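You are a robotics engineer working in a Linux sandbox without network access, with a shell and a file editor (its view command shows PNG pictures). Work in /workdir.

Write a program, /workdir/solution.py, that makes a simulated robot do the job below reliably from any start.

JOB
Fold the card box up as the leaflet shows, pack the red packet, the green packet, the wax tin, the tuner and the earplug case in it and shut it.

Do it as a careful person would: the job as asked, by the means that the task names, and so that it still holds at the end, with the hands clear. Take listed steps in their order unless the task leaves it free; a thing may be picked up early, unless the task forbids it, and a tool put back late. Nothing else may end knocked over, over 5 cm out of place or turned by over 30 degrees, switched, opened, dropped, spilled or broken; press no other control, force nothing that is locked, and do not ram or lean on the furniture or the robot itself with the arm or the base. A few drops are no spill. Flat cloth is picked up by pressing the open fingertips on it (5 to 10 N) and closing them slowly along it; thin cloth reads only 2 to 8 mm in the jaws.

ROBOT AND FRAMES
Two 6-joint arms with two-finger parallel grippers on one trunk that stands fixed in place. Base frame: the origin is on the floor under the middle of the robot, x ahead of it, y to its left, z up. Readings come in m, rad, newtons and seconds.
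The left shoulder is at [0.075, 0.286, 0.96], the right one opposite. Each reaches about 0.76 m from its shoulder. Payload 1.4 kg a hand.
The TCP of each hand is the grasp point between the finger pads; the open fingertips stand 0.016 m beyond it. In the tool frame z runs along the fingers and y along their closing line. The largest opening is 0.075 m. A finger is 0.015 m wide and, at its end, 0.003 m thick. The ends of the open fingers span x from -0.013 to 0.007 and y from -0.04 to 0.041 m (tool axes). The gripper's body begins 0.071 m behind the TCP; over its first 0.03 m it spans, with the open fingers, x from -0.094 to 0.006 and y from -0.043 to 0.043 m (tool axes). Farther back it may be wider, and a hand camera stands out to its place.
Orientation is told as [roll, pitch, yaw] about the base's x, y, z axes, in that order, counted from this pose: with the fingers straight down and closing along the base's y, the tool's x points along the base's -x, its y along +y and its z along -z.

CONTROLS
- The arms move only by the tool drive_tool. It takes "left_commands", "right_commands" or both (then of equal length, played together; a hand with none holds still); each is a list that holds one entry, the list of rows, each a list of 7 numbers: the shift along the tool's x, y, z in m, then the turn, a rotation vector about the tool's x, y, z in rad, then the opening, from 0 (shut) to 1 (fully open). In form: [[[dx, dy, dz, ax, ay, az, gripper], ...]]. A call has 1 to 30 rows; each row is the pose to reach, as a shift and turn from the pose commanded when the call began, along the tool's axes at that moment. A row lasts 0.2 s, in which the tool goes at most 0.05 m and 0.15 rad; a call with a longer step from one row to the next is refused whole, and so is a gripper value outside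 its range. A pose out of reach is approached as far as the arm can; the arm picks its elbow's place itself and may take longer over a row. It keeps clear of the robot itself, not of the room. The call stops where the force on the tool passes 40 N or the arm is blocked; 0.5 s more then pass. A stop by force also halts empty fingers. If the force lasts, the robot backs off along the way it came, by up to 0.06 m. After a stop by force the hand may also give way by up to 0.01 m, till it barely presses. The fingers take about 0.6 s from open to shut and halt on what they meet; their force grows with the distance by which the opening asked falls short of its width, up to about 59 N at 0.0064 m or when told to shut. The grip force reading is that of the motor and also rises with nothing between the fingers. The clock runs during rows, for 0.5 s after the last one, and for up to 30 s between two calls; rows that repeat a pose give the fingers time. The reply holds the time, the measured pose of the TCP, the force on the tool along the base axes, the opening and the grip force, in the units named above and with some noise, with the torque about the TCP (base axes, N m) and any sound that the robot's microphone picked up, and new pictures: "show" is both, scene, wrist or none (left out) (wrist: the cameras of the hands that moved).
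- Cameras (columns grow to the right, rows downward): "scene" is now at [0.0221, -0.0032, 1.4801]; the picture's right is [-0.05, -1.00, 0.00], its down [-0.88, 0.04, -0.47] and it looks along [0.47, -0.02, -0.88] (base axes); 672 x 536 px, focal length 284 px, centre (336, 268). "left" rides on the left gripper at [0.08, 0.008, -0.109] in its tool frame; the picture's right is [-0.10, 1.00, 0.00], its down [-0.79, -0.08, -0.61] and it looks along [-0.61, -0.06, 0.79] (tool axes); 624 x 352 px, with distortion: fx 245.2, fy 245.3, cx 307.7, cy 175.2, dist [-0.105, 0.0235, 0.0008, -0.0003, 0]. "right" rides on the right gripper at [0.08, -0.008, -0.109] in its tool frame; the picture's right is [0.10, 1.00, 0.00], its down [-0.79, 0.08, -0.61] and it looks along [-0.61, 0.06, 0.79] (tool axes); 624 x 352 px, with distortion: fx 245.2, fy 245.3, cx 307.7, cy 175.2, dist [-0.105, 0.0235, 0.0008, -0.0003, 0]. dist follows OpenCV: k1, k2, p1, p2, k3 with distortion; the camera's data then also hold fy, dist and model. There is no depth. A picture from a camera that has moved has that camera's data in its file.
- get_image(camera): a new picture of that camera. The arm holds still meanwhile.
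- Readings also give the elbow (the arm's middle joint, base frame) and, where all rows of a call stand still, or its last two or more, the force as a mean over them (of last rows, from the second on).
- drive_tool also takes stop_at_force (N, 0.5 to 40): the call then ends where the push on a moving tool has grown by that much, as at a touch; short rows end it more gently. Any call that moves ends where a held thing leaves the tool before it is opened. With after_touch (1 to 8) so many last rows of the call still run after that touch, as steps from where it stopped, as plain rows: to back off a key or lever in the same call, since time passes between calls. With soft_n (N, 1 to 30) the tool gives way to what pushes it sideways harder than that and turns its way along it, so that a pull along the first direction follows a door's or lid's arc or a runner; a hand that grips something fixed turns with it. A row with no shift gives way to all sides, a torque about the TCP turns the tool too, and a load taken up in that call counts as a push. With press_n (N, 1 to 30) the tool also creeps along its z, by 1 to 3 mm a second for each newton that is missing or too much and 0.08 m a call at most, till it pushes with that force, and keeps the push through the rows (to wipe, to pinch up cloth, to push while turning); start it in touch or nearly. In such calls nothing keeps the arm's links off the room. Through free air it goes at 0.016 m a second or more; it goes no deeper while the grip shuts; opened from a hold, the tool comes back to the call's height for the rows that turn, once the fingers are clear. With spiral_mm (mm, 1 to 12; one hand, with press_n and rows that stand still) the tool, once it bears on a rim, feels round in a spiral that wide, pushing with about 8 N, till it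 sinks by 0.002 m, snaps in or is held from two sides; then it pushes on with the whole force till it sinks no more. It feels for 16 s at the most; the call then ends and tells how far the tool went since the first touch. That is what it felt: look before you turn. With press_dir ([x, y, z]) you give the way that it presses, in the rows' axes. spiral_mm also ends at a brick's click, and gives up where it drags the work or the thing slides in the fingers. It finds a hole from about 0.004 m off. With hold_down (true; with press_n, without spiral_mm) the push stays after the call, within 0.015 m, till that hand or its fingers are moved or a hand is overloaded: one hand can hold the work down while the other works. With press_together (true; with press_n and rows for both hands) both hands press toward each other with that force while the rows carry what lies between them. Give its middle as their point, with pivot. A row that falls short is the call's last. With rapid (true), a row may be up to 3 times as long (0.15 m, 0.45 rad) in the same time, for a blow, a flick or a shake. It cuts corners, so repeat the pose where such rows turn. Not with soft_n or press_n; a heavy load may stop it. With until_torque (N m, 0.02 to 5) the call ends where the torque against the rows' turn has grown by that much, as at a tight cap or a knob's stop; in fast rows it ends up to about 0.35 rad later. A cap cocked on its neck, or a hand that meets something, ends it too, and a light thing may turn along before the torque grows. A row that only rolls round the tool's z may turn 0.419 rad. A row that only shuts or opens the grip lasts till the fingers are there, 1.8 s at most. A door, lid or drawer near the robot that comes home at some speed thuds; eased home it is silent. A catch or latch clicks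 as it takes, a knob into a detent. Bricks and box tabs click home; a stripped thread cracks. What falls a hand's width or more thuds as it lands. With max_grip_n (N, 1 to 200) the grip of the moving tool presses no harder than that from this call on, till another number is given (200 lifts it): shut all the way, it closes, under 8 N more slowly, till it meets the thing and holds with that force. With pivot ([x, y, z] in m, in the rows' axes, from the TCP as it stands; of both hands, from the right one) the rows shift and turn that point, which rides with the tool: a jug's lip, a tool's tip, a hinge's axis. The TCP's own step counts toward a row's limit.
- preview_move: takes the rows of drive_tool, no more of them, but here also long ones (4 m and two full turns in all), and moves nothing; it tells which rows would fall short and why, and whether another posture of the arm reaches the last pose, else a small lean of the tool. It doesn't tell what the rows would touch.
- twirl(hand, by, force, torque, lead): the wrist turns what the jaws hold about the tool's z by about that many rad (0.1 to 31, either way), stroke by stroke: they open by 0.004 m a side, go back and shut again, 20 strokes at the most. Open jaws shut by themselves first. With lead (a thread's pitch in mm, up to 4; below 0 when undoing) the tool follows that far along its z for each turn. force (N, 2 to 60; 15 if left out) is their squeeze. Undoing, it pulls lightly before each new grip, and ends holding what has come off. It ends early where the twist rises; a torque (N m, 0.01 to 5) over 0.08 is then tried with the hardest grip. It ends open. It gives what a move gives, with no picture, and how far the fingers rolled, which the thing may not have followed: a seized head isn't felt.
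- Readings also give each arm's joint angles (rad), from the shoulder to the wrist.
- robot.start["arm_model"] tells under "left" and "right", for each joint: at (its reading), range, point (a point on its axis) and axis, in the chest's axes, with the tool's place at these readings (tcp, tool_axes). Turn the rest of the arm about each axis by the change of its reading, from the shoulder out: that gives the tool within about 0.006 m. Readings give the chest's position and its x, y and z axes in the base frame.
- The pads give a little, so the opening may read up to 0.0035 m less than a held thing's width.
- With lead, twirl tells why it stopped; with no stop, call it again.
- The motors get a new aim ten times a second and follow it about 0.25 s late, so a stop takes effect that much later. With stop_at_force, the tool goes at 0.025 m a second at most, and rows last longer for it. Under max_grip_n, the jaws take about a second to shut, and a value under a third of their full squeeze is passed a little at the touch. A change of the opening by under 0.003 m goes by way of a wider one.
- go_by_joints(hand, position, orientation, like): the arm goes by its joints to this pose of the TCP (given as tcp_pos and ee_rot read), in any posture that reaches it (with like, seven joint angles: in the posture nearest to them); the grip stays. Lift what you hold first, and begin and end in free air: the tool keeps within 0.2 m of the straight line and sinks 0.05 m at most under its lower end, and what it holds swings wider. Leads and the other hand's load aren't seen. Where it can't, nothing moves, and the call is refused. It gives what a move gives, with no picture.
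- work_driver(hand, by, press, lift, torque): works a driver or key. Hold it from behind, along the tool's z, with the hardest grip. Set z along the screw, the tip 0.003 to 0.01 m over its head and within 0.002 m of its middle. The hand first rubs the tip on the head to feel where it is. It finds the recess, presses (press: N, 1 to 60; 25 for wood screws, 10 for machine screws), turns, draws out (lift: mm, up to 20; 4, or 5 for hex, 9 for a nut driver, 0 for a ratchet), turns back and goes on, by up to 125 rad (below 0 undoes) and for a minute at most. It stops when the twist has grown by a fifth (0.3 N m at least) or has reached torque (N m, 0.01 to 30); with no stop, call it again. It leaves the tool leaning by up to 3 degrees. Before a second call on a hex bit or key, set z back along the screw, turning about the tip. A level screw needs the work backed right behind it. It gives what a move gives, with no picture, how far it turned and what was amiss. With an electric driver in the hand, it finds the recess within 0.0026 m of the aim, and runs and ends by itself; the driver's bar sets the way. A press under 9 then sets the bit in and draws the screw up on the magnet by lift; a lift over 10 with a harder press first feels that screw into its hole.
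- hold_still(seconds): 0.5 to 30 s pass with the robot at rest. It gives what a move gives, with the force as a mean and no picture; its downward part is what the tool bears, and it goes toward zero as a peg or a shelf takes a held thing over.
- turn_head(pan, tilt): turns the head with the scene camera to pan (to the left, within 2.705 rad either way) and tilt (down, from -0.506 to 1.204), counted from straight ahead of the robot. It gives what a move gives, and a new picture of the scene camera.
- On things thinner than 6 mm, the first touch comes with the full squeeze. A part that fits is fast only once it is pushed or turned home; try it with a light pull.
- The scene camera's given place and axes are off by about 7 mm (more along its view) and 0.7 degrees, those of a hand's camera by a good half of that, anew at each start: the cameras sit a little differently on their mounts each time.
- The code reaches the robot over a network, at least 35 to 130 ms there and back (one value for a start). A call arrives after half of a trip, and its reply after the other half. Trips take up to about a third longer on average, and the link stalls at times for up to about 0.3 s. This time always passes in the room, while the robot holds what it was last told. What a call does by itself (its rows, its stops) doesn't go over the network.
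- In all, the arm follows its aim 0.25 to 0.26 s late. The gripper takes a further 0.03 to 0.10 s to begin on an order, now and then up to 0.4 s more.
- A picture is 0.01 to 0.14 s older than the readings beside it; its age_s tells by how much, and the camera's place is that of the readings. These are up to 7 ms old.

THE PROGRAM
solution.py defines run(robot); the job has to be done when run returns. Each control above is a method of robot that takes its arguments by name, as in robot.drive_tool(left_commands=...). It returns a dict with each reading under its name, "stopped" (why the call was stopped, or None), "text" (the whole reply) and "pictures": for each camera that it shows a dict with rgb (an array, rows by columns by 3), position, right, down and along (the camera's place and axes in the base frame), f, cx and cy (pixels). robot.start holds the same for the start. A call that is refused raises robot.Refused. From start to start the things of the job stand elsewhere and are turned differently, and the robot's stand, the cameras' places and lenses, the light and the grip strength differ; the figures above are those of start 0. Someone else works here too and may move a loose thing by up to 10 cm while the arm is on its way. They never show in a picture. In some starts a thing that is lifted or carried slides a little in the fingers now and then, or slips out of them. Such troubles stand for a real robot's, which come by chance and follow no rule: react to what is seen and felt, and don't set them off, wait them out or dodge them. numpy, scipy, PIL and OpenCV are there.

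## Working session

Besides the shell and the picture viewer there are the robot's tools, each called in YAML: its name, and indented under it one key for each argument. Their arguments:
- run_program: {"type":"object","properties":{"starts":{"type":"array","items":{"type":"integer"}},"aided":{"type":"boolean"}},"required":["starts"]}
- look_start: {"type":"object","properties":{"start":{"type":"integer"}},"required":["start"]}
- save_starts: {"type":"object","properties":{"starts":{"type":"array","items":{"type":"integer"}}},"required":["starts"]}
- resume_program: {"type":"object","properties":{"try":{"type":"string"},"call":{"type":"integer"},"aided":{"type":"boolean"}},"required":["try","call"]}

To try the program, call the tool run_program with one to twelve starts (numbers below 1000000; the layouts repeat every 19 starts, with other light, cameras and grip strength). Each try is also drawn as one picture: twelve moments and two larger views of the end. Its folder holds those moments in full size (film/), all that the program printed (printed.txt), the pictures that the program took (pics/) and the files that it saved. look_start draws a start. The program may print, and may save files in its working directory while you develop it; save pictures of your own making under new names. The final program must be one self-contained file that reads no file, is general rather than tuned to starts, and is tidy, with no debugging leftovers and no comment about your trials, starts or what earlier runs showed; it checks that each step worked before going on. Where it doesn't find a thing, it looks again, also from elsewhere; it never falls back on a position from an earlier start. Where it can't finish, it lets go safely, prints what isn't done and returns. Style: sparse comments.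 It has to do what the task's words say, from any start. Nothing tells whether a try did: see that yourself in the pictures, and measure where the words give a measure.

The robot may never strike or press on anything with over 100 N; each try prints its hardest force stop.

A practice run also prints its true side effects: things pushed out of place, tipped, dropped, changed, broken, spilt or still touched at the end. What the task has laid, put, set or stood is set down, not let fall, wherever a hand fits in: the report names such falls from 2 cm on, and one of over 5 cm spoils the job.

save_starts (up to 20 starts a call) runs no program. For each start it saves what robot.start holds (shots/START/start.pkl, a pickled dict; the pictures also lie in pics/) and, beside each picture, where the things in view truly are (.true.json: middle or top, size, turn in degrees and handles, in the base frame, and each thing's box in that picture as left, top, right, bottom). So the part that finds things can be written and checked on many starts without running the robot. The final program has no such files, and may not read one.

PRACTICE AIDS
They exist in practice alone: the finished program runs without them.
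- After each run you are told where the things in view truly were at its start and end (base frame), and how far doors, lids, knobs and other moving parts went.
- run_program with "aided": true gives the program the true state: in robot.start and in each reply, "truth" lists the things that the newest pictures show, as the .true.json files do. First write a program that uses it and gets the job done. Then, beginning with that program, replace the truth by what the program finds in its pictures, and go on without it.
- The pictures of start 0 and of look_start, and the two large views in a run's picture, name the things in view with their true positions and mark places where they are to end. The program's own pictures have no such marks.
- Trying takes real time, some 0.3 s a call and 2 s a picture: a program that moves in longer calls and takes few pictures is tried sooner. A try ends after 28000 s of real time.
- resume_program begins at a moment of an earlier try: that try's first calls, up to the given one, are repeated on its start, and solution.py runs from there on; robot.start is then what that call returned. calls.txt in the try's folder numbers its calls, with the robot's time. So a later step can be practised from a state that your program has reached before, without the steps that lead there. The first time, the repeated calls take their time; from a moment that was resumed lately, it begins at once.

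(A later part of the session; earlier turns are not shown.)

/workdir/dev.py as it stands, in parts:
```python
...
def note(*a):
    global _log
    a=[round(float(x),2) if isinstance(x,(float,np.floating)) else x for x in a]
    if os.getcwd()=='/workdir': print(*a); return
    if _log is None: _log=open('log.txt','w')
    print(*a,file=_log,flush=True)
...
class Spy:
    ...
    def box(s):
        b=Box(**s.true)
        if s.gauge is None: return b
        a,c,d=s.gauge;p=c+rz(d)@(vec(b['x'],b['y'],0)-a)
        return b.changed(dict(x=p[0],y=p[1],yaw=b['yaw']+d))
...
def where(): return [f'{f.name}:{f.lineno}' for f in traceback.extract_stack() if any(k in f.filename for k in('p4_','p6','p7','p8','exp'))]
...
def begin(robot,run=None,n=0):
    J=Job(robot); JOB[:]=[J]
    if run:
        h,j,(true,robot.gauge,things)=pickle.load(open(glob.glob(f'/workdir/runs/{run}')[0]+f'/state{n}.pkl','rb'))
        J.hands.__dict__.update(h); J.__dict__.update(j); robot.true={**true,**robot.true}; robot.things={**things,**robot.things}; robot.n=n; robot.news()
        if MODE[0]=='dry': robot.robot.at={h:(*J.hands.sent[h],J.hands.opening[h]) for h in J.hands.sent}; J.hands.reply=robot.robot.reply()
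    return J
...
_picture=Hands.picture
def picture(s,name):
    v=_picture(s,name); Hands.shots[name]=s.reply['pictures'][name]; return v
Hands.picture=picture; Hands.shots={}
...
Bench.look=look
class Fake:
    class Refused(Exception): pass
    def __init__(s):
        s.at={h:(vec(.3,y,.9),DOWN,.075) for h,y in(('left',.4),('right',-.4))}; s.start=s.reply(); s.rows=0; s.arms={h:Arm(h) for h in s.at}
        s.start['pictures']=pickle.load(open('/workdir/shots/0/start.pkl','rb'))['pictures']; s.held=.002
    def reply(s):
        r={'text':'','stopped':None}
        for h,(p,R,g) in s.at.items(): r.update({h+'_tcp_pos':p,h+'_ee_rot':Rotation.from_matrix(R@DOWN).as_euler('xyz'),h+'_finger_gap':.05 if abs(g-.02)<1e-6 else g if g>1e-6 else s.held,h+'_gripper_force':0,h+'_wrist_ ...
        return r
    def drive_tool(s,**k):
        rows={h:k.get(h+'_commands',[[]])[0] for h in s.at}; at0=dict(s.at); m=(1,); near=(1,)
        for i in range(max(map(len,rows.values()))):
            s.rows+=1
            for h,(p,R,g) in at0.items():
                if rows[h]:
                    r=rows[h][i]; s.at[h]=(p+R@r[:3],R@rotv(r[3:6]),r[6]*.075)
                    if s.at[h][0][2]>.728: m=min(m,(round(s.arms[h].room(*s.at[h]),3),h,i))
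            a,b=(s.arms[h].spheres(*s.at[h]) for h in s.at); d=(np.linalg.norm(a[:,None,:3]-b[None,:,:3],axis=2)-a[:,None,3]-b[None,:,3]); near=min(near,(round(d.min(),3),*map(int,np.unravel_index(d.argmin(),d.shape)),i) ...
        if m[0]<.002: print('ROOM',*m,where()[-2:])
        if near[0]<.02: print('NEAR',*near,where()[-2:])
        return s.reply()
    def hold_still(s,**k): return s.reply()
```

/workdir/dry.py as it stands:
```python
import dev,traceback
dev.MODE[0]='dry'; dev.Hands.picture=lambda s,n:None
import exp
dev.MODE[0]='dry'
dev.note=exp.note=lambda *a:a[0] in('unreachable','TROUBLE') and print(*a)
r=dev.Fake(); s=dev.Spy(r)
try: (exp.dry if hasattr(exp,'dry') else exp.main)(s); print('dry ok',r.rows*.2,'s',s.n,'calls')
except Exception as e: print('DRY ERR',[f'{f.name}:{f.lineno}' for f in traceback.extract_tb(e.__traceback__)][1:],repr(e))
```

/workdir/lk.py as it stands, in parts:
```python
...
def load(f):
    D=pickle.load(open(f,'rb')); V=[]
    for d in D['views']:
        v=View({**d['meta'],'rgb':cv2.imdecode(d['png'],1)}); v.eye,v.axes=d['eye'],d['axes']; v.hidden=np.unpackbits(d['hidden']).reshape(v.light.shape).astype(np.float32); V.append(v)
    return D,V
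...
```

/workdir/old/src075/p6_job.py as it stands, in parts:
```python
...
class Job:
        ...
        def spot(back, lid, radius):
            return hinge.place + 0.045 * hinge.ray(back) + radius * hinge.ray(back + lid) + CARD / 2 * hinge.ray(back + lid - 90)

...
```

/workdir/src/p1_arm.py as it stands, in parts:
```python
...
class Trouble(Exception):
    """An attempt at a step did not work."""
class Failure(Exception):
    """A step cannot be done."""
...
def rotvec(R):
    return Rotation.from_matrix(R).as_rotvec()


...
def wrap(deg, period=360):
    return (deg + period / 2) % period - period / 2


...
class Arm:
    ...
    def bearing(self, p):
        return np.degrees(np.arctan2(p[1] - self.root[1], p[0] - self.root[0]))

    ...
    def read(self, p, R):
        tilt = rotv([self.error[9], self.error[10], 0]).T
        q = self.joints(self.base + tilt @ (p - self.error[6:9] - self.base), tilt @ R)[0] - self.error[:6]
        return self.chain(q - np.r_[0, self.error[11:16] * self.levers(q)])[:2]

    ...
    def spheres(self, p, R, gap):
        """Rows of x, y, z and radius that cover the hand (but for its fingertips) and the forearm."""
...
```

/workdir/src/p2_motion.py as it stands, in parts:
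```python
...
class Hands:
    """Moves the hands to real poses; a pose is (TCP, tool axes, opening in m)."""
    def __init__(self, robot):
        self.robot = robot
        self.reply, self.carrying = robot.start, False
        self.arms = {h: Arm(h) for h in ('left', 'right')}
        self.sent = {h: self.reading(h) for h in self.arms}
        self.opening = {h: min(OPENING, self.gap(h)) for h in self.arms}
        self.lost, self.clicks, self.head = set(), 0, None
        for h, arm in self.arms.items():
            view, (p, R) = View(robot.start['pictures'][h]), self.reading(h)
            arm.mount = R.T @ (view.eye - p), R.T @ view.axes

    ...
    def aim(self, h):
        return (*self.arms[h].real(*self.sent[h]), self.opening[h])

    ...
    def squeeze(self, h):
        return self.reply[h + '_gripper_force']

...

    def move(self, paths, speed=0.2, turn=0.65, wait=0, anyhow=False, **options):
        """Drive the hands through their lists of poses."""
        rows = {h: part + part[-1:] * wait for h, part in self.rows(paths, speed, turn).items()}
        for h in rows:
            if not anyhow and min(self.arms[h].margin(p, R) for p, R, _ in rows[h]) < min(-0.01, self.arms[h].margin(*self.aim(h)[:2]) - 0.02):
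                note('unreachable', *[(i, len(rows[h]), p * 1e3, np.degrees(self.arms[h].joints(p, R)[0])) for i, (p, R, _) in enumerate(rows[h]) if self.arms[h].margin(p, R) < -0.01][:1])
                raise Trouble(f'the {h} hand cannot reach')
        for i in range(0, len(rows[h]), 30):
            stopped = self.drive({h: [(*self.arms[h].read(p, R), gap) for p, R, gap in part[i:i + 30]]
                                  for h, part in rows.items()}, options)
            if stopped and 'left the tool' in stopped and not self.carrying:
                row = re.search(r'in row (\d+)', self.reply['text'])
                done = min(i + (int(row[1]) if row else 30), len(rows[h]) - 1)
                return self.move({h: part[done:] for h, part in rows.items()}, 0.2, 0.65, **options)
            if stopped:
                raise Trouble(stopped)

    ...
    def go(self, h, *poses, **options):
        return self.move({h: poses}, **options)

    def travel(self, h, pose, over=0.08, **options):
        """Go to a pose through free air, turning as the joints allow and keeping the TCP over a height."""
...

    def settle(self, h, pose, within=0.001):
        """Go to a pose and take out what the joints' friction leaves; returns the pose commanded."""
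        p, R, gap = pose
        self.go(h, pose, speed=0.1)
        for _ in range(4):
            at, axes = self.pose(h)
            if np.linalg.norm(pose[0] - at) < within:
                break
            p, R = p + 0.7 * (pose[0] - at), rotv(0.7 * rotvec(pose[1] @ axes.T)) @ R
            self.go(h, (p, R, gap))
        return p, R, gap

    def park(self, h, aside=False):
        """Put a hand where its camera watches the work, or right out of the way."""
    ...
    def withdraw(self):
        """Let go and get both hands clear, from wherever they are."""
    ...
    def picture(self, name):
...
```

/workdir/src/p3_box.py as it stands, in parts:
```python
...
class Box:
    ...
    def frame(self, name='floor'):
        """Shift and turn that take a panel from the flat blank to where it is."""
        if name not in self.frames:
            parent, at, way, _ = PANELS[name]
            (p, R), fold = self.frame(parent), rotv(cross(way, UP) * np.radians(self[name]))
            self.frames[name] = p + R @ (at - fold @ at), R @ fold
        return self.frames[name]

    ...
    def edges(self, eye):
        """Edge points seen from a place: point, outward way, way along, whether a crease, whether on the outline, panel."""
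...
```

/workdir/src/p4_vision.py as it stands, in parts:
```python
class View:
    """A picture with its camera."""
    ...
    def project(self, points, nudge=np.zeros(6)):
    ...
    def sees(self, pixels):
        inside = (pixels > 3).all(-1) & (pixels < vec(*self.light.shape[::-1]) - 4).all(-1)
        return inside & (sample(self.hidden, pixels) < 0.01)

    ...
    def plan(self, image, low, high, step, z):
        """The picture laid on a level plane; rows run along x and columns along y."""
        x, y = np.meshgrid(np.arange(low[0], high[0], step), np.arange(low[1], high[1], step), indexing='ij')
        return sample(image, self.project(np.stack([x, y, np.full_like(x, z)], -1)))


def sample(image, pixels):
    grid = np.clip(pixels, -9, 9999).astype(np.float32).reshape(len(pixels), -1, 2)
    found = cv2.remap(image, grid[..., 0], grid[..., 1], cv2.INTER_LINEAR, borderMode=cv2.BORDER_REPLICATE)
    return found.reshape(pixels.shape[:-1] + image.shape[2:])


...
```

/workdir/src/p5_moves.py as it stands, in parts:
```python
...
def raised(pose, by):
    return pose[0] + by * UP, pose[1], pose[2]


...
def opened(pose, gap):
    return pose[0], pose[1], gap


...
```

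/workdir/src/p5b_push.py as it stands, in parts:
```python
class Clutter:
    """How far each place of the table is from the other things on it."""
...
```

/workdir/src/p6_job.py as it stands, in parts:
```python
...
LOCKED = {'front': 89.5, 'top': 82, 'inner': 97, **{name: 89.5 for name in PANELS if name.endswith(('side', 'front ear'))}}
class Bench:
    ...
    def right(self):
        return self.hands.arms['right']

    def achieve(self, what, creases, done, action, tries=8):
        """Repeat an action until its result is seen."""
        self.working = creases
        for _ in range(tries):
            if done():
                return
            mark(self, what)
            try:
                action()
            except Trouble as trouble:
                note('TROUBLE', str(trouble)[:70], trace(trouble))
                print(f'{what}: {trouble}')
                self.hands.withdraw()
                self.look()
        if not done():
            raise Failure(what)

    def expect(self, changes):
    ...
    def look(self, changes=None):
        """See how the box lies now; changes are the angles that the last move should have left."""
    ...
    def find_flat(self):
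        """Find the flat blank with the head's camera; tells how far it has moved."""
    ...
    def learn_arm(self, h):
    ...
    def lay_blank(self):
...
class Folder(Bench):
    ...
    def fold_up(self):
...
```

```bash
cd /workdir; cat > t16.py <<'E'
from dev import *
import json
def truth(s):
    T={}
    for f in glob.glob(f'shots/{s}/pics/*.true.json'):
        d=json.load(open(f)); d=d if isinstance(d,list) else d.get('things',d)
        for t in d: T[t['name']]=t
    return T
if __name__=='__main__':
  np.set_printoptions(precision=2)
  for cam in('scene','right'):
    S=collections.defaultdict(list)
    for s in range(19):
        T=truth(s); v=View(pickle.load(open(f'shots/{s}/start.pkl','rb'))['pictures'][cam])
        d=json.load(open(f'shots/{s}/pics/000_{cam}.true.json')); d=d if isinstance(d,list) else d.get('things',d); seen=[t['name'] for t in d]
        grey=np.median(v.plan(v.rgb,(.3,-.5),(.7,.5),.01,.72).reshape(-1,3),0); S['table'].append([np.log(grey[0]/grey[1]),np.log(grey[1]/grey[2]),grey[1]])
        P={n:vec(*T[n]['centre']) for n in('red packet','green packet','wax tin','tuner','earplug case') if n in seen}
        if 'tuner' in P and 'wax tin' in P: P['tray']=(P['tuner']+P['wax tin'])/2-.018*UP
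        for n,p in P.items():
            w=.013 if n!='tray' else .004
            c=np.median(v.plan(v.rgb,p[:2]-w,p[:2]+w,.002,p[2]+.009).reshape(-1,3),0); c=(c+10)/(grey+10)
            S[n].append([np.log(c[0]/c[1]),np.log(c[1]/c[2]),np.log(c[1])])
    for n,a in S.items(): print(cam,n,len(a),*np.percentile(a,(3,15,50,85,97),axis=0).T)
E
python3 t16.py; python3 - <<'E'
import cv2,numpy as np
cv2.imwrite('/workdir/view/m.png',np.vstack([np.hstack([cv2.imread(f'/workdir/shots/{s}/pics/000_scene.png')[110:400,100:600] for s in r]) for r in((4,15),(10,14))]))
E
```

```text
scene table 19 [0.08 0.1  0.13 0.16 0.18] [0.16 0.18 0.24 0.28 0.32] [ 79.85  84.66  98.2  114.09 123.33]
scene red packet 19 [0.14 0.24 0.6  0.65 0.74] [-0.2  -0.13 -0.06 -0.    0.04] [-0.58 -0.46 -0.28  0.27  0.44]
scene green packet 19 [-0.49 -0.44 -0.36 -0.26 -0.18] [-0.02  0.06  0.12  0.18  0.23] [-0.4  -0.07  0.06  0.15  0.19]
scene wax tin 19 [0.09 0.1  0.13 0.14 0.15] [0.31 0.43 0.51 0.76 0.79] [-0.03  0.09  0.15  0.21  0.23]
scene tuner 19 [-0.24 -0.23 -0.21 -0.16 -0.14] [-0.28 -0.21 -0.1  -0.03 -0.01] [-0.81 -0.73 -0.63 -0.47 -0.35]
scene earplug case 19 [-0.07 -0.06 -0.05 -0.02 -0.01] [-0.18 -0.15 -0.1  -0.05 -0.04] [-0.16  0.23  0.4   0.49  0.53]
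scene tray 19 [-0.26 -0.23 -0.22 -0.2  -0.19] [-0.34 -0.33 -0.29 -0.22 -0.14] [-0.48 -0.45 -0.36 -0.3  -0.22]
right table 19 [0.1  0.13 0.14 0.19 0.25] [0.19 0.26 0.33 0.35 0.37] [ 81.34  86.51  94.88 118.86 128.61]
right red packet 19 [-0.07 -0.05  0.38  0.69  0.76] [-0.33 -0.2  -0.1  -0.06 -0.02] [-0.73 -0.62 -0.29  0.    0.05]
right green packet 19 [-0.52 -0.38 -0.25 -0.05  0.02] [-0.28 -0.22  0.02  0.09  0.13] [-0.81 -0.59 -0.05  0.11  0.19]
right wax tin 19 [-0.23 -0.21  0.09  0.12  0.14] [-0.34 -0.26  0.24  0.71  0.78] [-0.68 -0.45 -0.17  0.22  0.31]
right tuner 19 [-0.26 -0.23 -0.22 -0.06 -0.01] [-0.38 -0.35 -0.22 -0.12 -0.09] [-0.91 -0.74 -0.56 -0.35 -0.05]
right earplug case 19 [-0.26 -0.24 -0.05 -0.04 -0.02] [-0.38 -0.35 -0.21 -0.13 -0.09] [-0.81 -0.5  -0.26  0.47  0.55]
right tray 19 [-0.25 -0.24 -0.23 -0.14 -0.  ] [-0.39 -0.38 -0.34 -0.25  0.27] [-0.92 -0.55 -0.37 -0.28 -0.21]
```

View /workdir/view/m.png

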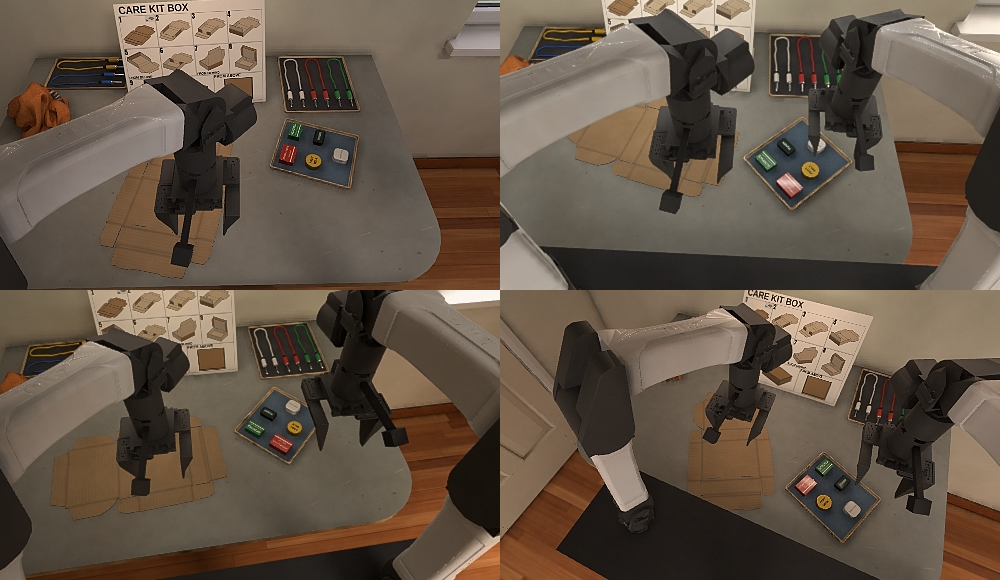

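```bash
cd /workdir; cat > src/p7_goods.py <<'E'


# length and width of each thing to pack, and its place in the box (mm)
GOODS = {'red packet': ((56, 40), (-38, 25)), 'green packet': ((50, 34), (38, 25)), 'wax tin': ((44, 44), (-3, -30)),
         'tuner': ((48, 30), (-55, -30)), 'earplug case': ((40, 40), (52, -28))}
TALL, FOOT = 0.018, TABLE + 0.004


class Thing:
    """One of the goods, lying flat."""

    def __init__(self, name, place, yaw):
        self.name, self.place, self.yaw = name, vec(*place[:2], FOOT), yaw
        self.size, self.round = vec(*GOODS[name][0]) / 1000, name == 'wax tin'

    def outline(self, height=TALL):
        a = np.linspace(0, 2 * np.pi, 32, endpoint=False)
        ring = np.c_[np.cos(a), np.sin(a)]
        ring /= np.linalg.norm(ring, 2 if self.round else 10, axis=1, keepdims=True)
        return self.place + height * UP + (ring * self.size / 2) @ rz(self.yaw)[:, :2].T

    def grip(self, heading, lean, gap):
        R = rz(heading) @ ry(-lean) @ DOWN
        return self.place + (0.0045 + 0.0001 * lean) * UP - FINGERTIP * R[:, 2], R, gap

    def lies_in(self, box):
        x, y, _ = ((self.outline() - box.at(0, 2, 0)) @ rz(box['yaw'])).T
        return np.abs(x).max() < 0.084 and np.abs(y).max() < 0.067


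def table_colour(view):
    grid = np.mgrid[0.3:0.7:0.01, -0.5:0.5:0.01, TABLE:TABLE + 1].reshape(3, -1).T
    pixels = view.project(grid)
    return np.median(sample(view.rgb, pixels)[view.sees(pixels)], 0)


def likeness(view, grey, name):
    """From 0 to 1, how well each pixel has the colour of one of the goods."""
    r, g, b = np.moveaxis(np.log((view.rgb + 10) / (grey + 10)), 2, 0)
    excess = {'red packet': r - g - np.maximum(0, g - b) - 0.08,
              'green packet': g - r + np.minimum(0.15, g - b) - 0.2,
              'wax tin': g - b - np.maximum(0, np.abs(r - g - 0.12) - 0.08) - 0.42,
              'tuner': -np.maximum(r, b) - 0.33,
              'earplug case': np.minimum(r, b) - 0.15}[name]
    return np.where(view.hidden > 0, 0.3, np.clip(0.5 + 5 * excess, 0, 1)).astype(np.float32)


def find_thing(view, grey, thing, reach):
    """Seek a thing by colour and shape within reach of where it is thought to be; None if it is not seen."""
    colours = likeness(view, grey, thing.name)
    colours[[0, -1]] = colours[:, [0, -1]] = 0.3
    for step, turns in ((0.003, range(0, 180, 15)), (0.001, range(-30, 31, 2))):
        half, best = int(0.075 / step), (-np.inf, None)
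        low = thing.place[:2] - reach - half * step
        plan = view.plan(colours, low, 2 * thing.place[:2] - low, step, FOOT + TALL)
        for turn in [0] if thing.round else turns:
            turned, masks = Thing(thing.name, thing.place, thing.yaw + turn), []
            for heights in ([TALL], [TALL, 0]):
                rays = np.vstack([turned.outline(height) for height in heights]) - view.eye
                corners = (view.eye + rays * (FOOT + TALL - view.eye[2]) / rays[:, 2:] - thing.place)[:, 1::-1]
                masks.append(cv2.fillConvexPoly(np.zeros((2 * half + 1,) * 2, np.float32),
                                                cv2.convexHull(np.int32((corners / step + half) * 16)), 1, shift=4))
            top, ring = masks[0], cv2.dilate(masks[1], np.ones((13, 13))) - masks[1]
            _, score, _, (j, i) = cv2.minMaxLoc(cv2.matchTemplate(plan, top / top.sum() - 1.5 * ring / ring.sum(), cv2.TM_CCORR))
            if score > best[0]:
                best = score, Thing(thing.name, low + step * vec(i + half, j + half), turned.yaw)
        thing, reach = best[1], 0.02
    thing.score = best[0]  #DEV
    return thing if best[0] > 0.3 else None


def clearance(arm, pose, tops):
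    """How far a hand that comes down to a pose stays from things with these top edges."""
    p, R, gap = pose
    fingers = np.array([[x, s * (gap / 2 + 0.003 + 0.2 * up), FINGERTIP - up] for up in np.arange(0, 0.062, 0.005)
                        for x in np.linspace(0.006, -0.007 - 0.85 * up, 4) for s in (1, -1)])
    parts = np.vstack([np.c_[fingers @ R.T + p, np.zeros(len(fingers))], arm.spheres(*pose)[[2, 4, 6, 9, 11, 13, 17]]])
    off = parts[:, None, :3] - tops
    off[..., 2] = np.maximum(0, off[..., 2])
    return (np.linalg.norm(off, axis=2).min(1) - parts[:, 3]).min()


def box_tops(box):
    frames = ((box.frame(name), e[:, :3]) for name, e in EDGES.items())
    points = np.vstack([points @ R.T + p for (p, R), points in frames])
    return points[points[:, 2] > TABLE + 0.025]


def carrying_path(arm, box, thing, goal, pick, put):
    """Hand poses from one grip to the other, low over the table and just over the box's walls."""
    ends = [vec(*at.place[:2], wrap(heading - arm.bearing(at.place)), lean) for at, (heading, lean) in ((thing, pick), (goal, put))]
    path = []
    for t in np.linspace(0, 1, 13):
        x, y, turn, lean = ends[0] + t * (ends[1] - ends[0])
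        at = Thing(thing.name, (x + max(0, 0.38 - x) * np.sin(np.pi * t) * min(1, abs(ends[1][1] - ends[0][1]) / 0.2), y), 0)
        outside = (np.abs((at.place - box.at(0, 0, 0)) @ rz(box['yaw']))[:2] - [0.093, 0.073]).max()
        path.append(raised(at.grip(arm.bearing(at.place) + turn, lean, 0), np.interp(outside, (0.06, 0.1), (0.057, 0.034))))
    return path


def plan_packing(arm, box, thing, others):
    """Choose how to take a thing and put it in its place: the grip, the carrying path and the pose to let go in."""
    goal = Thing(thing.name, box.at(*GOODS[thing.name][1], 0), box['yaw'])
    tops = np.vstack([box_tops(box), *(other.outline() for other in others)])

    @functools.cache
    def merit(at, turn, lean, gap):
        pose = at.grip(at.yaw + turn, lean, gap)
        ease = min(arm.ease(pose), arm.ease(raised(pose, 0.05)))
        return ease if ease < 0 else min(ease, clearance(arm, pose, tops) / 0.005)
    options = []
    for turn, to, lean, less in itertools.product(range(0, 360, 30 if thing.round else 90), (0, 90), range(0, 51, 5), range(0, 21, 5)):
        width = thing.size[int(turn % 180 == 0)]
        if less <= lean:
            merits = merit(thing, turn, lean, width + 0.016), merit(goal, to, lean - less, width + 0.007)
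            options.append((min(merits) + 0.2 * max(merits) - 0.003 * lean - 0.02 * less - 30 * (width - thing.size[1]) - 0.3 * (to == 0),
                            width, (thing.yaw + turn, lean), (goal.yaw + to, lean - less)))
    for score, width, pick, put in sorted(options, reverse=True)[:40]:
        path = [thing.grip(*pick, width + 0.016), *carrying_path(arm, box, thing, goal, pick, put), goal.grip(*put, width + 0.007)]
        if min(map(arm.ease, path)) > 0:
            PLAN[:] = [round(score, 2), width, *np.round([wrap(pick[0] - arm.bearing(thing.place)), pick[1], *put]).tolist()]  #DEV
            return path[0], path[1:-1], path[-1]
    raise Trouble(f'the {thing.name} is out of reach')
E
cat > src/p8_main.py <<'E'


class Job(Folder):
    """The whole job: folding, packing and shutting."""

    def __init__(self, robot):
        super().__init__(robot)
        self.goods, self.grey = {}, {}

    def prepare(self):
        self.find_flat()
        self.learn_arm('left')
        self.lay_blank()
        self.learn_arm('right')

    def seek(self, camera, things, reach):
        view = self.hands.picture(camera)
        if camera not in self.grey:
            self.grey[camera] = table_colour(view)
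        return [find_thing(view, self.grey[camera], thing, reach) for thing in things]

    def find_goods(self):
        """Find the goods with the head's camera; the right hand's camera looks round for any that it misses."""
        self.hands.park('right', aside=True)
        self.goods = dict(zip(GOODS, self.seek('scene', [Thing(name, (0.48, -0.12), 0) for name in GOODS], vec(0.28, 0.42))))
        for place in (self.box.at(0, 0, 0), (0.5, -0.05), (0.55, -0.3), (0.35, -0.2)):
            missing = [Thing(name, place, 0) for name in GOODS if not self.goods[name]]
            if missing:
                note('missing', [thing.name for thing in missing])
                with contextlib.suppress(Trouble):
                    self.hands.travel('right', raised(missing[0].grip(self.right.bearing(place), 15, OPENING), 0.15), 0.14, wait=2)
                    self.goods.update({thing.name: thing for thing in self.seek('right', missing, 0.15) if thing})

    def packed(self, name):
        return self.goods[name] is not None and self.goods[name].lies_in(self.box)

    def pack(self, name):
        """Take one thing with the right hand, after a close look at it, and set it down in the box."""
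        hands, thing = self.hands, self.goods[name]
        others = [other for other in self.goods.values() if other not in (None, thing)]
        for _ in range(5):
            if thing is None:
                raise Trouble('it is not to be seen')
            grip, path, put = plan_packing(self.right, self.box, thing, others)
            note(' ', name[:5], thing.score, thing.place[:2] * 1e3, thing.yaw, PLAN)
            above, (p, R, _) = opened(raised(grip, 0.055), OPENING), hands.aim('right')
            if np.linalg.norm(above[0] - p) < 0.025 and np.linalg.norm(rotvec(R.T @ above[1])) < 0.6:
                break
            hands.travel('right', above, wait=2)
            thing, = self.seek('right', [thing], 0.12)
        else:
            raise Trouble('it does not stay in one place')
        hands.go('right', raised(grip, 0.05))
        hands.settle('right', raised(grip, 0.02), 0.002)
        shut = opened(hands.settle('right', grip, 0.002), 0)
        hands.go('right', shut, max_grip_n=25, wait=6)
        note('  grip', hands.gap('right') * 1e3, hands.squeeze('right'), (hands.pose('right')[0] - grip[0]) * 1e3)
        if abs(hands.gap('right') - grip[2] + 0.017) > 0.005:
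            raise Trouble('it is not between the fingers')
        hands.go('right', *path, speed=0.15, wait=1, carrying=True)
        hands.settle('right', opened(raised(put, 0.021), 0), 0.002, carrying=True)
        down = hands.settle('right', opened(raised(put, -0.001), 0), 0.003, carrying=True)
        note('  put', hands.gap('right') * 1e3, (hands.pose('right')[0] - put[0]) * 1e3)
        hands.go('right', opened(down, put[2]), wait=4)
        hands.go('right', raised(put, 0.02), raised(put, 0.07), speed=0.08)
        self.look({})
        self.find_goods()

    def recover(self):
        super().recover()
        if self.goods and not self.working:
            self.find_goods()

    def fill(self):
        self.find_goods()
        for name in [*GOODS] * 2:
            self.achieve(f'packing the {name}', [], lambda: self.packed(name), lambda: self.pack(name))
E
python3 - <<'E'
import re
p='/workdir/src/p2_motion.py'; s=open(p).read()
s=s.replace("self.reply, self.carrying = robot.start, False","self.reply = robot.start")
s=s.replace("wait=0, anyhow=False, **options):","wait=0, anyhow=False, carrying=False, **options):").replace("and not self.carrying:","and not carrying:")
s=s.replace("def settle(self, h, pose, within=0.001):","def settle(self, h, pose, within=0.001, **options):").replace("self.go(h, pose, speed=0.1)\n        for _ in range(4)","self.go(h, pose, speed=0.1, **options)\n        for _ in range(4)").replace("self.go(h, (p, R, gap))\n","self.go(h, (p, R, gap), **options)\n")
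open(p,'w').write(s)
p='/workdir/src/p6_job.py'; s=open(p).read()
s=s.replace("""                self.hands.withdraw()
                self.look()
        if not done():
            raise Failure(what)
""","""                self.recover()
        if not done():
            raise Failure(what)

    def recover(self):
        self.hands.withdraw()
        self.look()
""")
open(p,'w').write(s)
E
cat > t17.py <<'E'
from t16 import *
import time
for s in range(19):
    T=truth(s); st=pickle.load(open(f'shots/{s}/start.pkl','rb')); v=View(st['pictures']['scene']); g=table_colour(v); o=[]; t0=time.time()
    for n in GOODS:
        t=find_thing(v,g,Thing(n,(.48,-.12),0),vec(.28,.42))
        o.append('None' if t is None else f"{t.score:.2f}/{np.linalg.norm(t.place[:2]-T[n]['centre'][:2])*1e3:.0f}/{0 if t.round else wrap(t.yaw-T[n]['yaw'],90 if n[0]=='e' else 180):.0f}")
    t1=time.time(); arm=Arm('right'); arm.error[6]=-.03; th={n:Thing(n,T[n]['centre'],T[n].get('yaw',0)) for n in GOODS}; box=Box(.33,.15,-5,**LOCKED,back=50,flap=70,**{f'{a} {b}':90 for a in('left','right') for b in('wing','back ear')})
    for n in GOODS:
        try: plan_packing(arm,box,th[n],[t for k,t in th.items() if k!=n]); o.append('| %.1f w%.0f %d,%d>%d,%d'%(PLAN[0],PLAN[1]*1e3,*PLAN[2:]))
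        except Trouble: o.append('| NO')
        th[n]=Thing(n,box.at(*GOODS[n][1],0),PLAN[4]+90*(PLAN[1]>th[n].size[1]))
    print(s,*o)
print(t1-t0,time.time()-t1)
E
python3 t17.py
```

```text
0 0.46/7/13 0.60/16/4 0.87/15/0 0.65/16/4 0.89/17/-5 | 1.1 w40 -20,20>85,20 | 1.1 w34 -24,30>85,30 | 1.2 w44 3,15>85,15 | 1.2 w30 -32,5>85,5 | 1.1 w40 54,25>85,25
1 0.65/15/2 0.68/17/-2 0.70/12/0 0.59/282/-39 0.87/19/-3 | 1.1 w40 -2,20>85,20 | 1.1 w34 -1,30>85,30 | 1.2 w44 -19,10>85,10 | 1.2 w30 9,5>85,5 | 1.1 w40 -70,25>85,25
2 0.66/8/1 0.70/8/-1 0.82/15/0 0.51/367/-38 0.82/10/4 | 1.1 w40 -88,20>85,20 | 1.1 w34 -99,30>85,30 | 1.2 w44 62,10>85,10 | 1.2 w30 -98,5>85,5 | 1.1 w40 -3,25>85,25
3 0.60/4/-6 0.70/2/0 0.53/5/0 0.58/264/41 0.87/4/0 | 1.1 w40 -60,20>85,20 | 1.1 w34 -73,30>85,30 | 1.2 w44 86,10>85,10 | 1.2 w30 -75,5>85,5 | 1.1 w40 18,25>85,25
4 0.68/12/-7 0.75/15/-7 0.89/16/0 0.43/501/11 0.79/14/2 | 1.1 w40 -35,30>85,30 | 0.4 w34 -30,45>85,45 | 1.1 w44 31,20>85,20 | 0.9 w30 -25,40>85,30 | 1.1 w40 -20,25>85,25
5 0.39/16/8 0.64/14/4 0.83/15/0 0.53/397/-13 0.83/13/3 | 1.1 w40 70,20>85,20 | 1.1 w34 80,30>85,30 | 1.2 w44 97,10>85,10 | 1.2 w30 78,5>85,5 | 1.1 w40 70,25>85,25
6 0.46/15/-4 0.71/17/-7 0.83/16/0 0.67/15/0 0.85/14/-4 | 1.1 w40 43,20>85,20 | 1.1 w34 50,30>85,30 | 1.2 w44 97,10>85,10 | 1.2 w30 44,5>85,5 | 1.1 w40 33,25>85,25
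7 0.43/5/0 0.71/4/0 0.88/1/0 0.64/366/-42 0.84/2/-6 | 1.1 w40 23,20>85,20 | 1.1 w34 27,30>85,30 | 1.2 w44 105,10>85,10 | 1.2 w30 18,5>85,5 | 1.1 w40 98,25>85,25
8 0.59/9/-3 0.76/9/5 0.81/14/0 0.75/11/1 0.82/9/-7 | 1.1 w40 52,20>85,20 | 1.1 w34 62,30>85,30 | 1.2 w44 106,10>85,10 | 1.2 w30 57,5>85,5 | 1.1 w40 43,25>85,25
9 0.56/14/2 0.78/12/2 0.81/18/0 0.77/16/-1 0.75/152/2 | 1.1 w40 -10,20>85,20 | 1.1 w34 -8,30>85,30 | 1.2 w44 -30,10>85,10 | 1.2 w30 0,5>85,5 | 1.1 w40 -81,25>85,25
10 0.69/17/-4 0.76/18/0 0.89/13/0 0.71/16/0 0.88/16/3 | 1.1 w40 35,20>85,20 | 1.1 w34 29,30>85,30 | 1.2 w44 11,10>85,10 | 1.1 w30 35,30>85,30 | 0.9 w40 43,35>85,30
11 0.67/13/0 0.63/21/-3 0.87/18/0 0.74/244/75 0.83/17/0 | 1.1 w40 -95,20>85,20 | 1.1 w34 70,30>85,30 | 1.2 w44 57,10>85,10 | 1.2 w30 -107,5>85,5 | 1.1 w40 -8,25>85,25
12 0.46/12/4 0.76/19/0 0.80/14/0 0.56/428/56 0.77/18/-7 | 1.1 w40 89,20>85,20 | 1.1 w34 -81,30>85,30 | 1.2 w44 89,10>85,10 | 1.2 w30 100,5>85,5 | 1.1 w40 95,25>85,25
13 0.71/13/5 0.82/14/3 0.83/17/0 0.67/335/-9 0.75/16/2 | 1.1 w40 -28,20>85,20 | 1.1 w34 -23,30>85,30 | 1.2 w44 -48,10>85,10 | 1.2 w30 -15,5>85,5 | 1.1 w40 -96,25>85,25
14 0.58/9/-8 0.74/7/-4 0.77/11/0 0.56/441/-66 0.74/143/-2 | 1.1 w40 -61,20>85,20 | 1.1 w34 -51,30>85,30 | 1.2 w44 -86,10>85,10 | 1.2 w30 -45,5>85,5 | 1.1 w40 47,25>85,25
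15 0.60/4/-5 0.67/5/-1 0.84/3/0 0.59/208/45 0.72/138/-1 | 1.1 w40 12,20>85,20 | 1.1 w34 10,30>85,30 | 1.2 w44 -8,10>85,10 | 1.2 w30 18,5>85,5 | 1.1 w40 -63,25>85,25
16 0.68/9/4 0.66/9/4 0.91/7/0 0.64/8/0 0.88/7/-3 | 1.1 w40 -8,20>85,20 | 1.1 w34 -7,30>85,30 | 1.2 w44 -29,10>85,10 | 1.2 w30 1,15>85,15 | 1.1 w40 -81,25>85,25
17 0.65/9/6 0.64/10/7 0.88/6/0 0.52/481/57 0.88/10/-2 | 1.1 w40 -11,20>85,20 | 1.1 w34 -9,30>85,30 | 1.2 w44 -30,10>85,10 | 1.2 w30 0,5>85,5 | 1.1 w40 -81,25>85,25
18 0.44/21/-2 0.78/21/2 0.74/18/0 0.50/444/-15 0.81/17/3 | 1.1 w40 61,20>85,20 | 1.1 w34 73,30>85,30 | 1.2 w44 85,10>85,10 | 1.2 w30 69,5>85,5 | 1.1 w40 55,25>85,25
0.2635796070098877 1.1945619583129883
```

```bash
cd /workdir; python3 - <<'E'
p='/workdir/src/p7_goods.py'; s=open(p).read()
s=s.replace('''def find_thing(view, grey, thing, reach):
    """Seek a thing by colour and shape within reach of where it is thought to be; None if it is not seen."""''','''def find_tray(view):
    low = vec(0.2, -0.6)
    blue = cv2.blur(view.plan(np.where(view.hidden > 0, -0.1, -view.brown), low, (0.8, 0.3), 0.01, TABLE), (15, 15))
    return low + 0.01 * vec(*cv2.minMaxLoc(blue)[3][::-1])


def find_thing(view, grey, thing, reach, likely):
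    """Seek a thing by colour and shape within reach of its place, first of all near the likely spots."""''')
s=s.replace('''        for turn in [0] if thing.round''','''        places = low + step * (np.moveaxis(np.indices(np.subtract(plan.shape, 2 * half)), 0, -1) + half)
        handicap = np.interp(np.min([np.linalg.norm(places - spot[:2], axis=2) for spot in likely], 0), (0.11, 0.35), (0, 0.35))
        for turn in [0] if thing.round''')
s=s.replace('''            _, score, _, (j, i) = cv2.minMaxLoc(cv2.matchTemplate(plan, top / top.sum() - 1.5 * ring / ring.sum(), cv2.TM_CCORR))
            if score > best[0]:
                best = score, Thing(thing.name, low + step * vec(i + half, j + half), turned.yaw)
        thing, reach = best[1], 0.02
    thing.score = best[0]  #DEV
    return thing if best[0] > 0.3 else None
''','''            _, score, _, (j, i) = cv2.minMaxLoc(cv2.matchTemplate(plan, top / top.sum() - 1.5 * ring / ring.sum(), cv2.TM_CCORR) - handicap)
            if score > best[0]:
                best = score, Thing(thing.name, places[i, j], turned.yaw)
        if best[0] < least:
            return None
        best[1].score = [*getattr(thing, 'score', [])[:step < 0.002], round(best[0], 2)]  #DEV
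        thing, reach = best[1], 0.02
    return thing
''')
s=s.replace("for step, turns in ((0.003, range(0, 180, 15)), (0.001, range(-30, 31, 2))):","for step, turns, least in ((0.003, range(0, 180, 15), 0.35), (0.001, range(0, 180, 3), 0.1)):")
open(p,'w').write(s)
p='/workdir/src/p8_main.py'; s=open(p).read()
s=s.replace("        return [find_thing(view, self.grey[camera], thing, reach) for thing in things]","""        likely = [find_tray(view), self.box.place] if camera == 'scene' else [things[0].place]
        return [find_thing(view, self.grey[camera], thing, reach, likely) for thing in things]""")
s+='''
    def close(self):
        self.achieve('shutting the lid', ['back', 'lid', 'flap'], lambda: self.box['back'] + self.box['lid'] > 174, self.shut, 4)
'''
open(p,'w').write(s)
p='/workdir/t17.py'; s=open(p).read()
s=s.replace("vec(.28,.42))","vec(.28,.42),[find_tray(v)])").replace("{t.score:.2f}","{t.score}").replace("    t1=time.time();","    print(s,*o,round(np.linalg.norm(find_tray(v)-np.mean([T[n]['centre'][:2] for n in GOODS],0))*1e3)); continue\n    t1=time.time();").replace("print(t1-t0,time.time()-t1)","")
open(p,'w').write(s)
p='/workdir/dev.py'; s=open(p).read()
s=s.replace("class Fake:",'''_seek=Job.seek
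def seek(s,camera,things,reach):
    if MODE[0]=='dry': return things if camera!='scene' else [Thing(t.name,s.box.at(*GOODS[t.name][1],0) if t.name in DONE else (.45+.05*i,-.3+.07*(i%2)),85) for i,t in enumerate(things)]
    found=_seek(s,camera,things,reach); R=s.robot; v=Hands.last; k=camera
    pickle.dump(dict(views=[dict(png=cv2.imencode('.png',s.hands.shots[k]['rgb'])[1],meta={a:b for a,b in s.hands.shots[k].items() if a!='rgb'},eye=v.eye,axes=v.axes,hidden=np.packbits(v.hidden>0))],camera=k,asked=things,found=found,reach=reach,grey=s.grey[k],box=s.box.state,things=R.things),open(f'seek{R.n:03d}.pkl','wb'))
    return found
Job.seek=seek; DONE=set(); _pack=Job.pack
def pack(s,name):
    DONE.add(name); _pack(s,name); R=s.robot; t=s.goods[name]
    if MODE[0]!='dry':
        note('  seen',t and ((t.place-s.box.at(0,0,0))@rz(s.box['yaw']))[:2]*1e3,t and t.score,*(['true',((vec(*R.things[name]['centre'])-vec(R.true['x'],R.true['y'],.732))@rz(R.true['yaw']))*1e3,R.things[name].get('yaw',0)-R.true['yaw']] if name in R.things else []))
Job.pack=pack
class Fake:''').replace("v=_picture(s,name);","v=Hands.last=_picture(s,name);")
open(p,'w').write(s)
E
python3 t17.py
cat > exp.py <<'E'
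from dev import *
MODE[0]='eye'
def dry(robot):
    J=begin(robot); J.box=Box(.37,.17,-97); J.clutter=Clutter.__new__(Clutter); J.clutter.distance=np.ones((200,260))
    J.fold_up(); J.find_goods()
    for n in GOODS: robot.robot.held=GOODS[n][0][1]/1e3; J.pack(n)
    J.fill(); J.close()
def main(robot):
    J=begin(robot)
    J.prepare(); J.fold_up(); J.fill(); J.close()
E
python3 dry.py
```

```text
0 [0.74, 0.55]/5/-82 [0.82, 0.6]/16/5 [0.88, 0.87]/15/0 [0.74, 0.65]/16/5 [0.83, 0.89]/17/-4 34
1 [0.88, 0.61]/16/3 [0.9, 0.68]/17/3 [0.69, 0.7]/12/0 [0.74, 0.63]/15/0 [0.73, 0.87]/19/-3 82
2 [0.79, 0.64]/8/1 [0.84, 0.7]/8/4 [0.8, 0.82]/15/0 [0.75, 0.73]/10/1 [0.73, 0.82]/10/4 57
3 [0.84, 0.6]/4/-7 [0.82, 0.7]/2/-4 [0.52, 0.53]/5/0 [0.56, 0.59]/16/-4 [0.8, 0.87]/4/-1 44
4 [0.9, 0.68]/12/-7 [0.9, 0.75]/15/-7 [0.88, 0.89]/16/0 [0.7, 0.56]/31/-70 [0.73, 0.79]/14/2 40
5 [0.69, 0.43]/2/87 [0.9, 0.63]/14/3 [0.83, 0.83]/15/0 [0.61, 0.58]/22/3 [0.75, 0.83]/13/3 43
6 [0.76, 0.47]/10/-90 [0.77, 0.69]/17/-12 [0.81, 0.83]/16/0 [0.75, 0.67]/15/-3 [0.76, 0.84]/14/-3 74
7 [0.79, 0.55]/11/87 [0.9, 0.71]/4/0 [0.87, 0.88]/1/0 [0.65, 0.53]/2/3 [0.78, 0.84]/2/-6 44
8 [0.85, 0.56]/9/-4 [0.91, 0.74]/10/5 [0.78, 0.81]/14/0 [0.77, 0.75]/11/2 [0.75, 0.82]/9/-7 69
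9 [0.61, 0.53]/14/3 [0.85, 0.78]/12/3 [0.78, 0.81]/18/0 [0.8, 0.77]/16/0 [0.75, 0.73]/152/3 42
10 [0.86, 0.68]/17/-6 [0.89, 0.76]/18/0 [0.88, 0.89]/13/0 [0.74, 0.71]/16/0 [0.82, 0.88]/16/3 70
11 [0.77, 0.65]/13/2 [0.64, 0.63]/21/-4 [0.84, 0.87]/18/0 [0.64, 0.53]/244/74 [0.73, 0.83]/17/-10 51
12 [0.75, 0.46]/25/89 [0.93, 0.76]/19/-1 [0.78, 0.8]/14/0 [0.76, 0.73]/19/-1 [0.71, 0.77]/18/-7 45
13 [0.81, 0.72]/13/2 [0.92, 0.82]/14/2 [0.81, 0.83]/17/0 [0.79, 0.79]/17/-1 [0.7, 0.75]/16/2 34
14 [0.79, 0.58]/9/-9 [0.89, 0.74]/7/-3 [0.74, 0.77]/11/0 [0.62, 0.46]/23/-66 [0.76, 0.73]/143/0 40
15 [0.71, 0.59]/4/-2 [0.76, 0.67]/5/-2 [0.82, 0.84]/3/0 [0.73, 0.56]/3/-2 [0.81, 0.72]/138/-2 58
16 [0.87, 0.63]/9/3 [0.92, 0.66]/9/6 [0.91, 0.91]/7/0 [0.76, 0.64]/8/0 [0.81, 0.88]/7/-3 70
17 [0.88, 0.64]/9/6 [0.9, 0.63]/10/9 [0.87, 0.88]/6/0 [0.7, 0.54]/5/45 [0.78, 0.87]/10/-3 56
18 [0.81, 0.51]/11/-87 [0.89, 0.78]/21/3 [0.72, 0.74]/18/0 [0.69, 0.58]/18/-3 [0.73, 0.81]/17/3 39
ROOM 0.001 left 3 ['fold_flap:174', 'let_go:155']
DRY ERR ['dry:6', 'pack:107', 'pack:46'] AttributeError("'Thing' object has no attribute 'score'")
```

```bash
cd /workdir; sed -i 's/^_seek=Job.seek/Thing.score=[]; _seek=Job.seek/' dev.py; python3 dry.py
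```

```text
ROOM 0.001 left 3 ['fold_flap:174', 'let_go:155']
dry ok 657.4000000000001 s 359 calls
```

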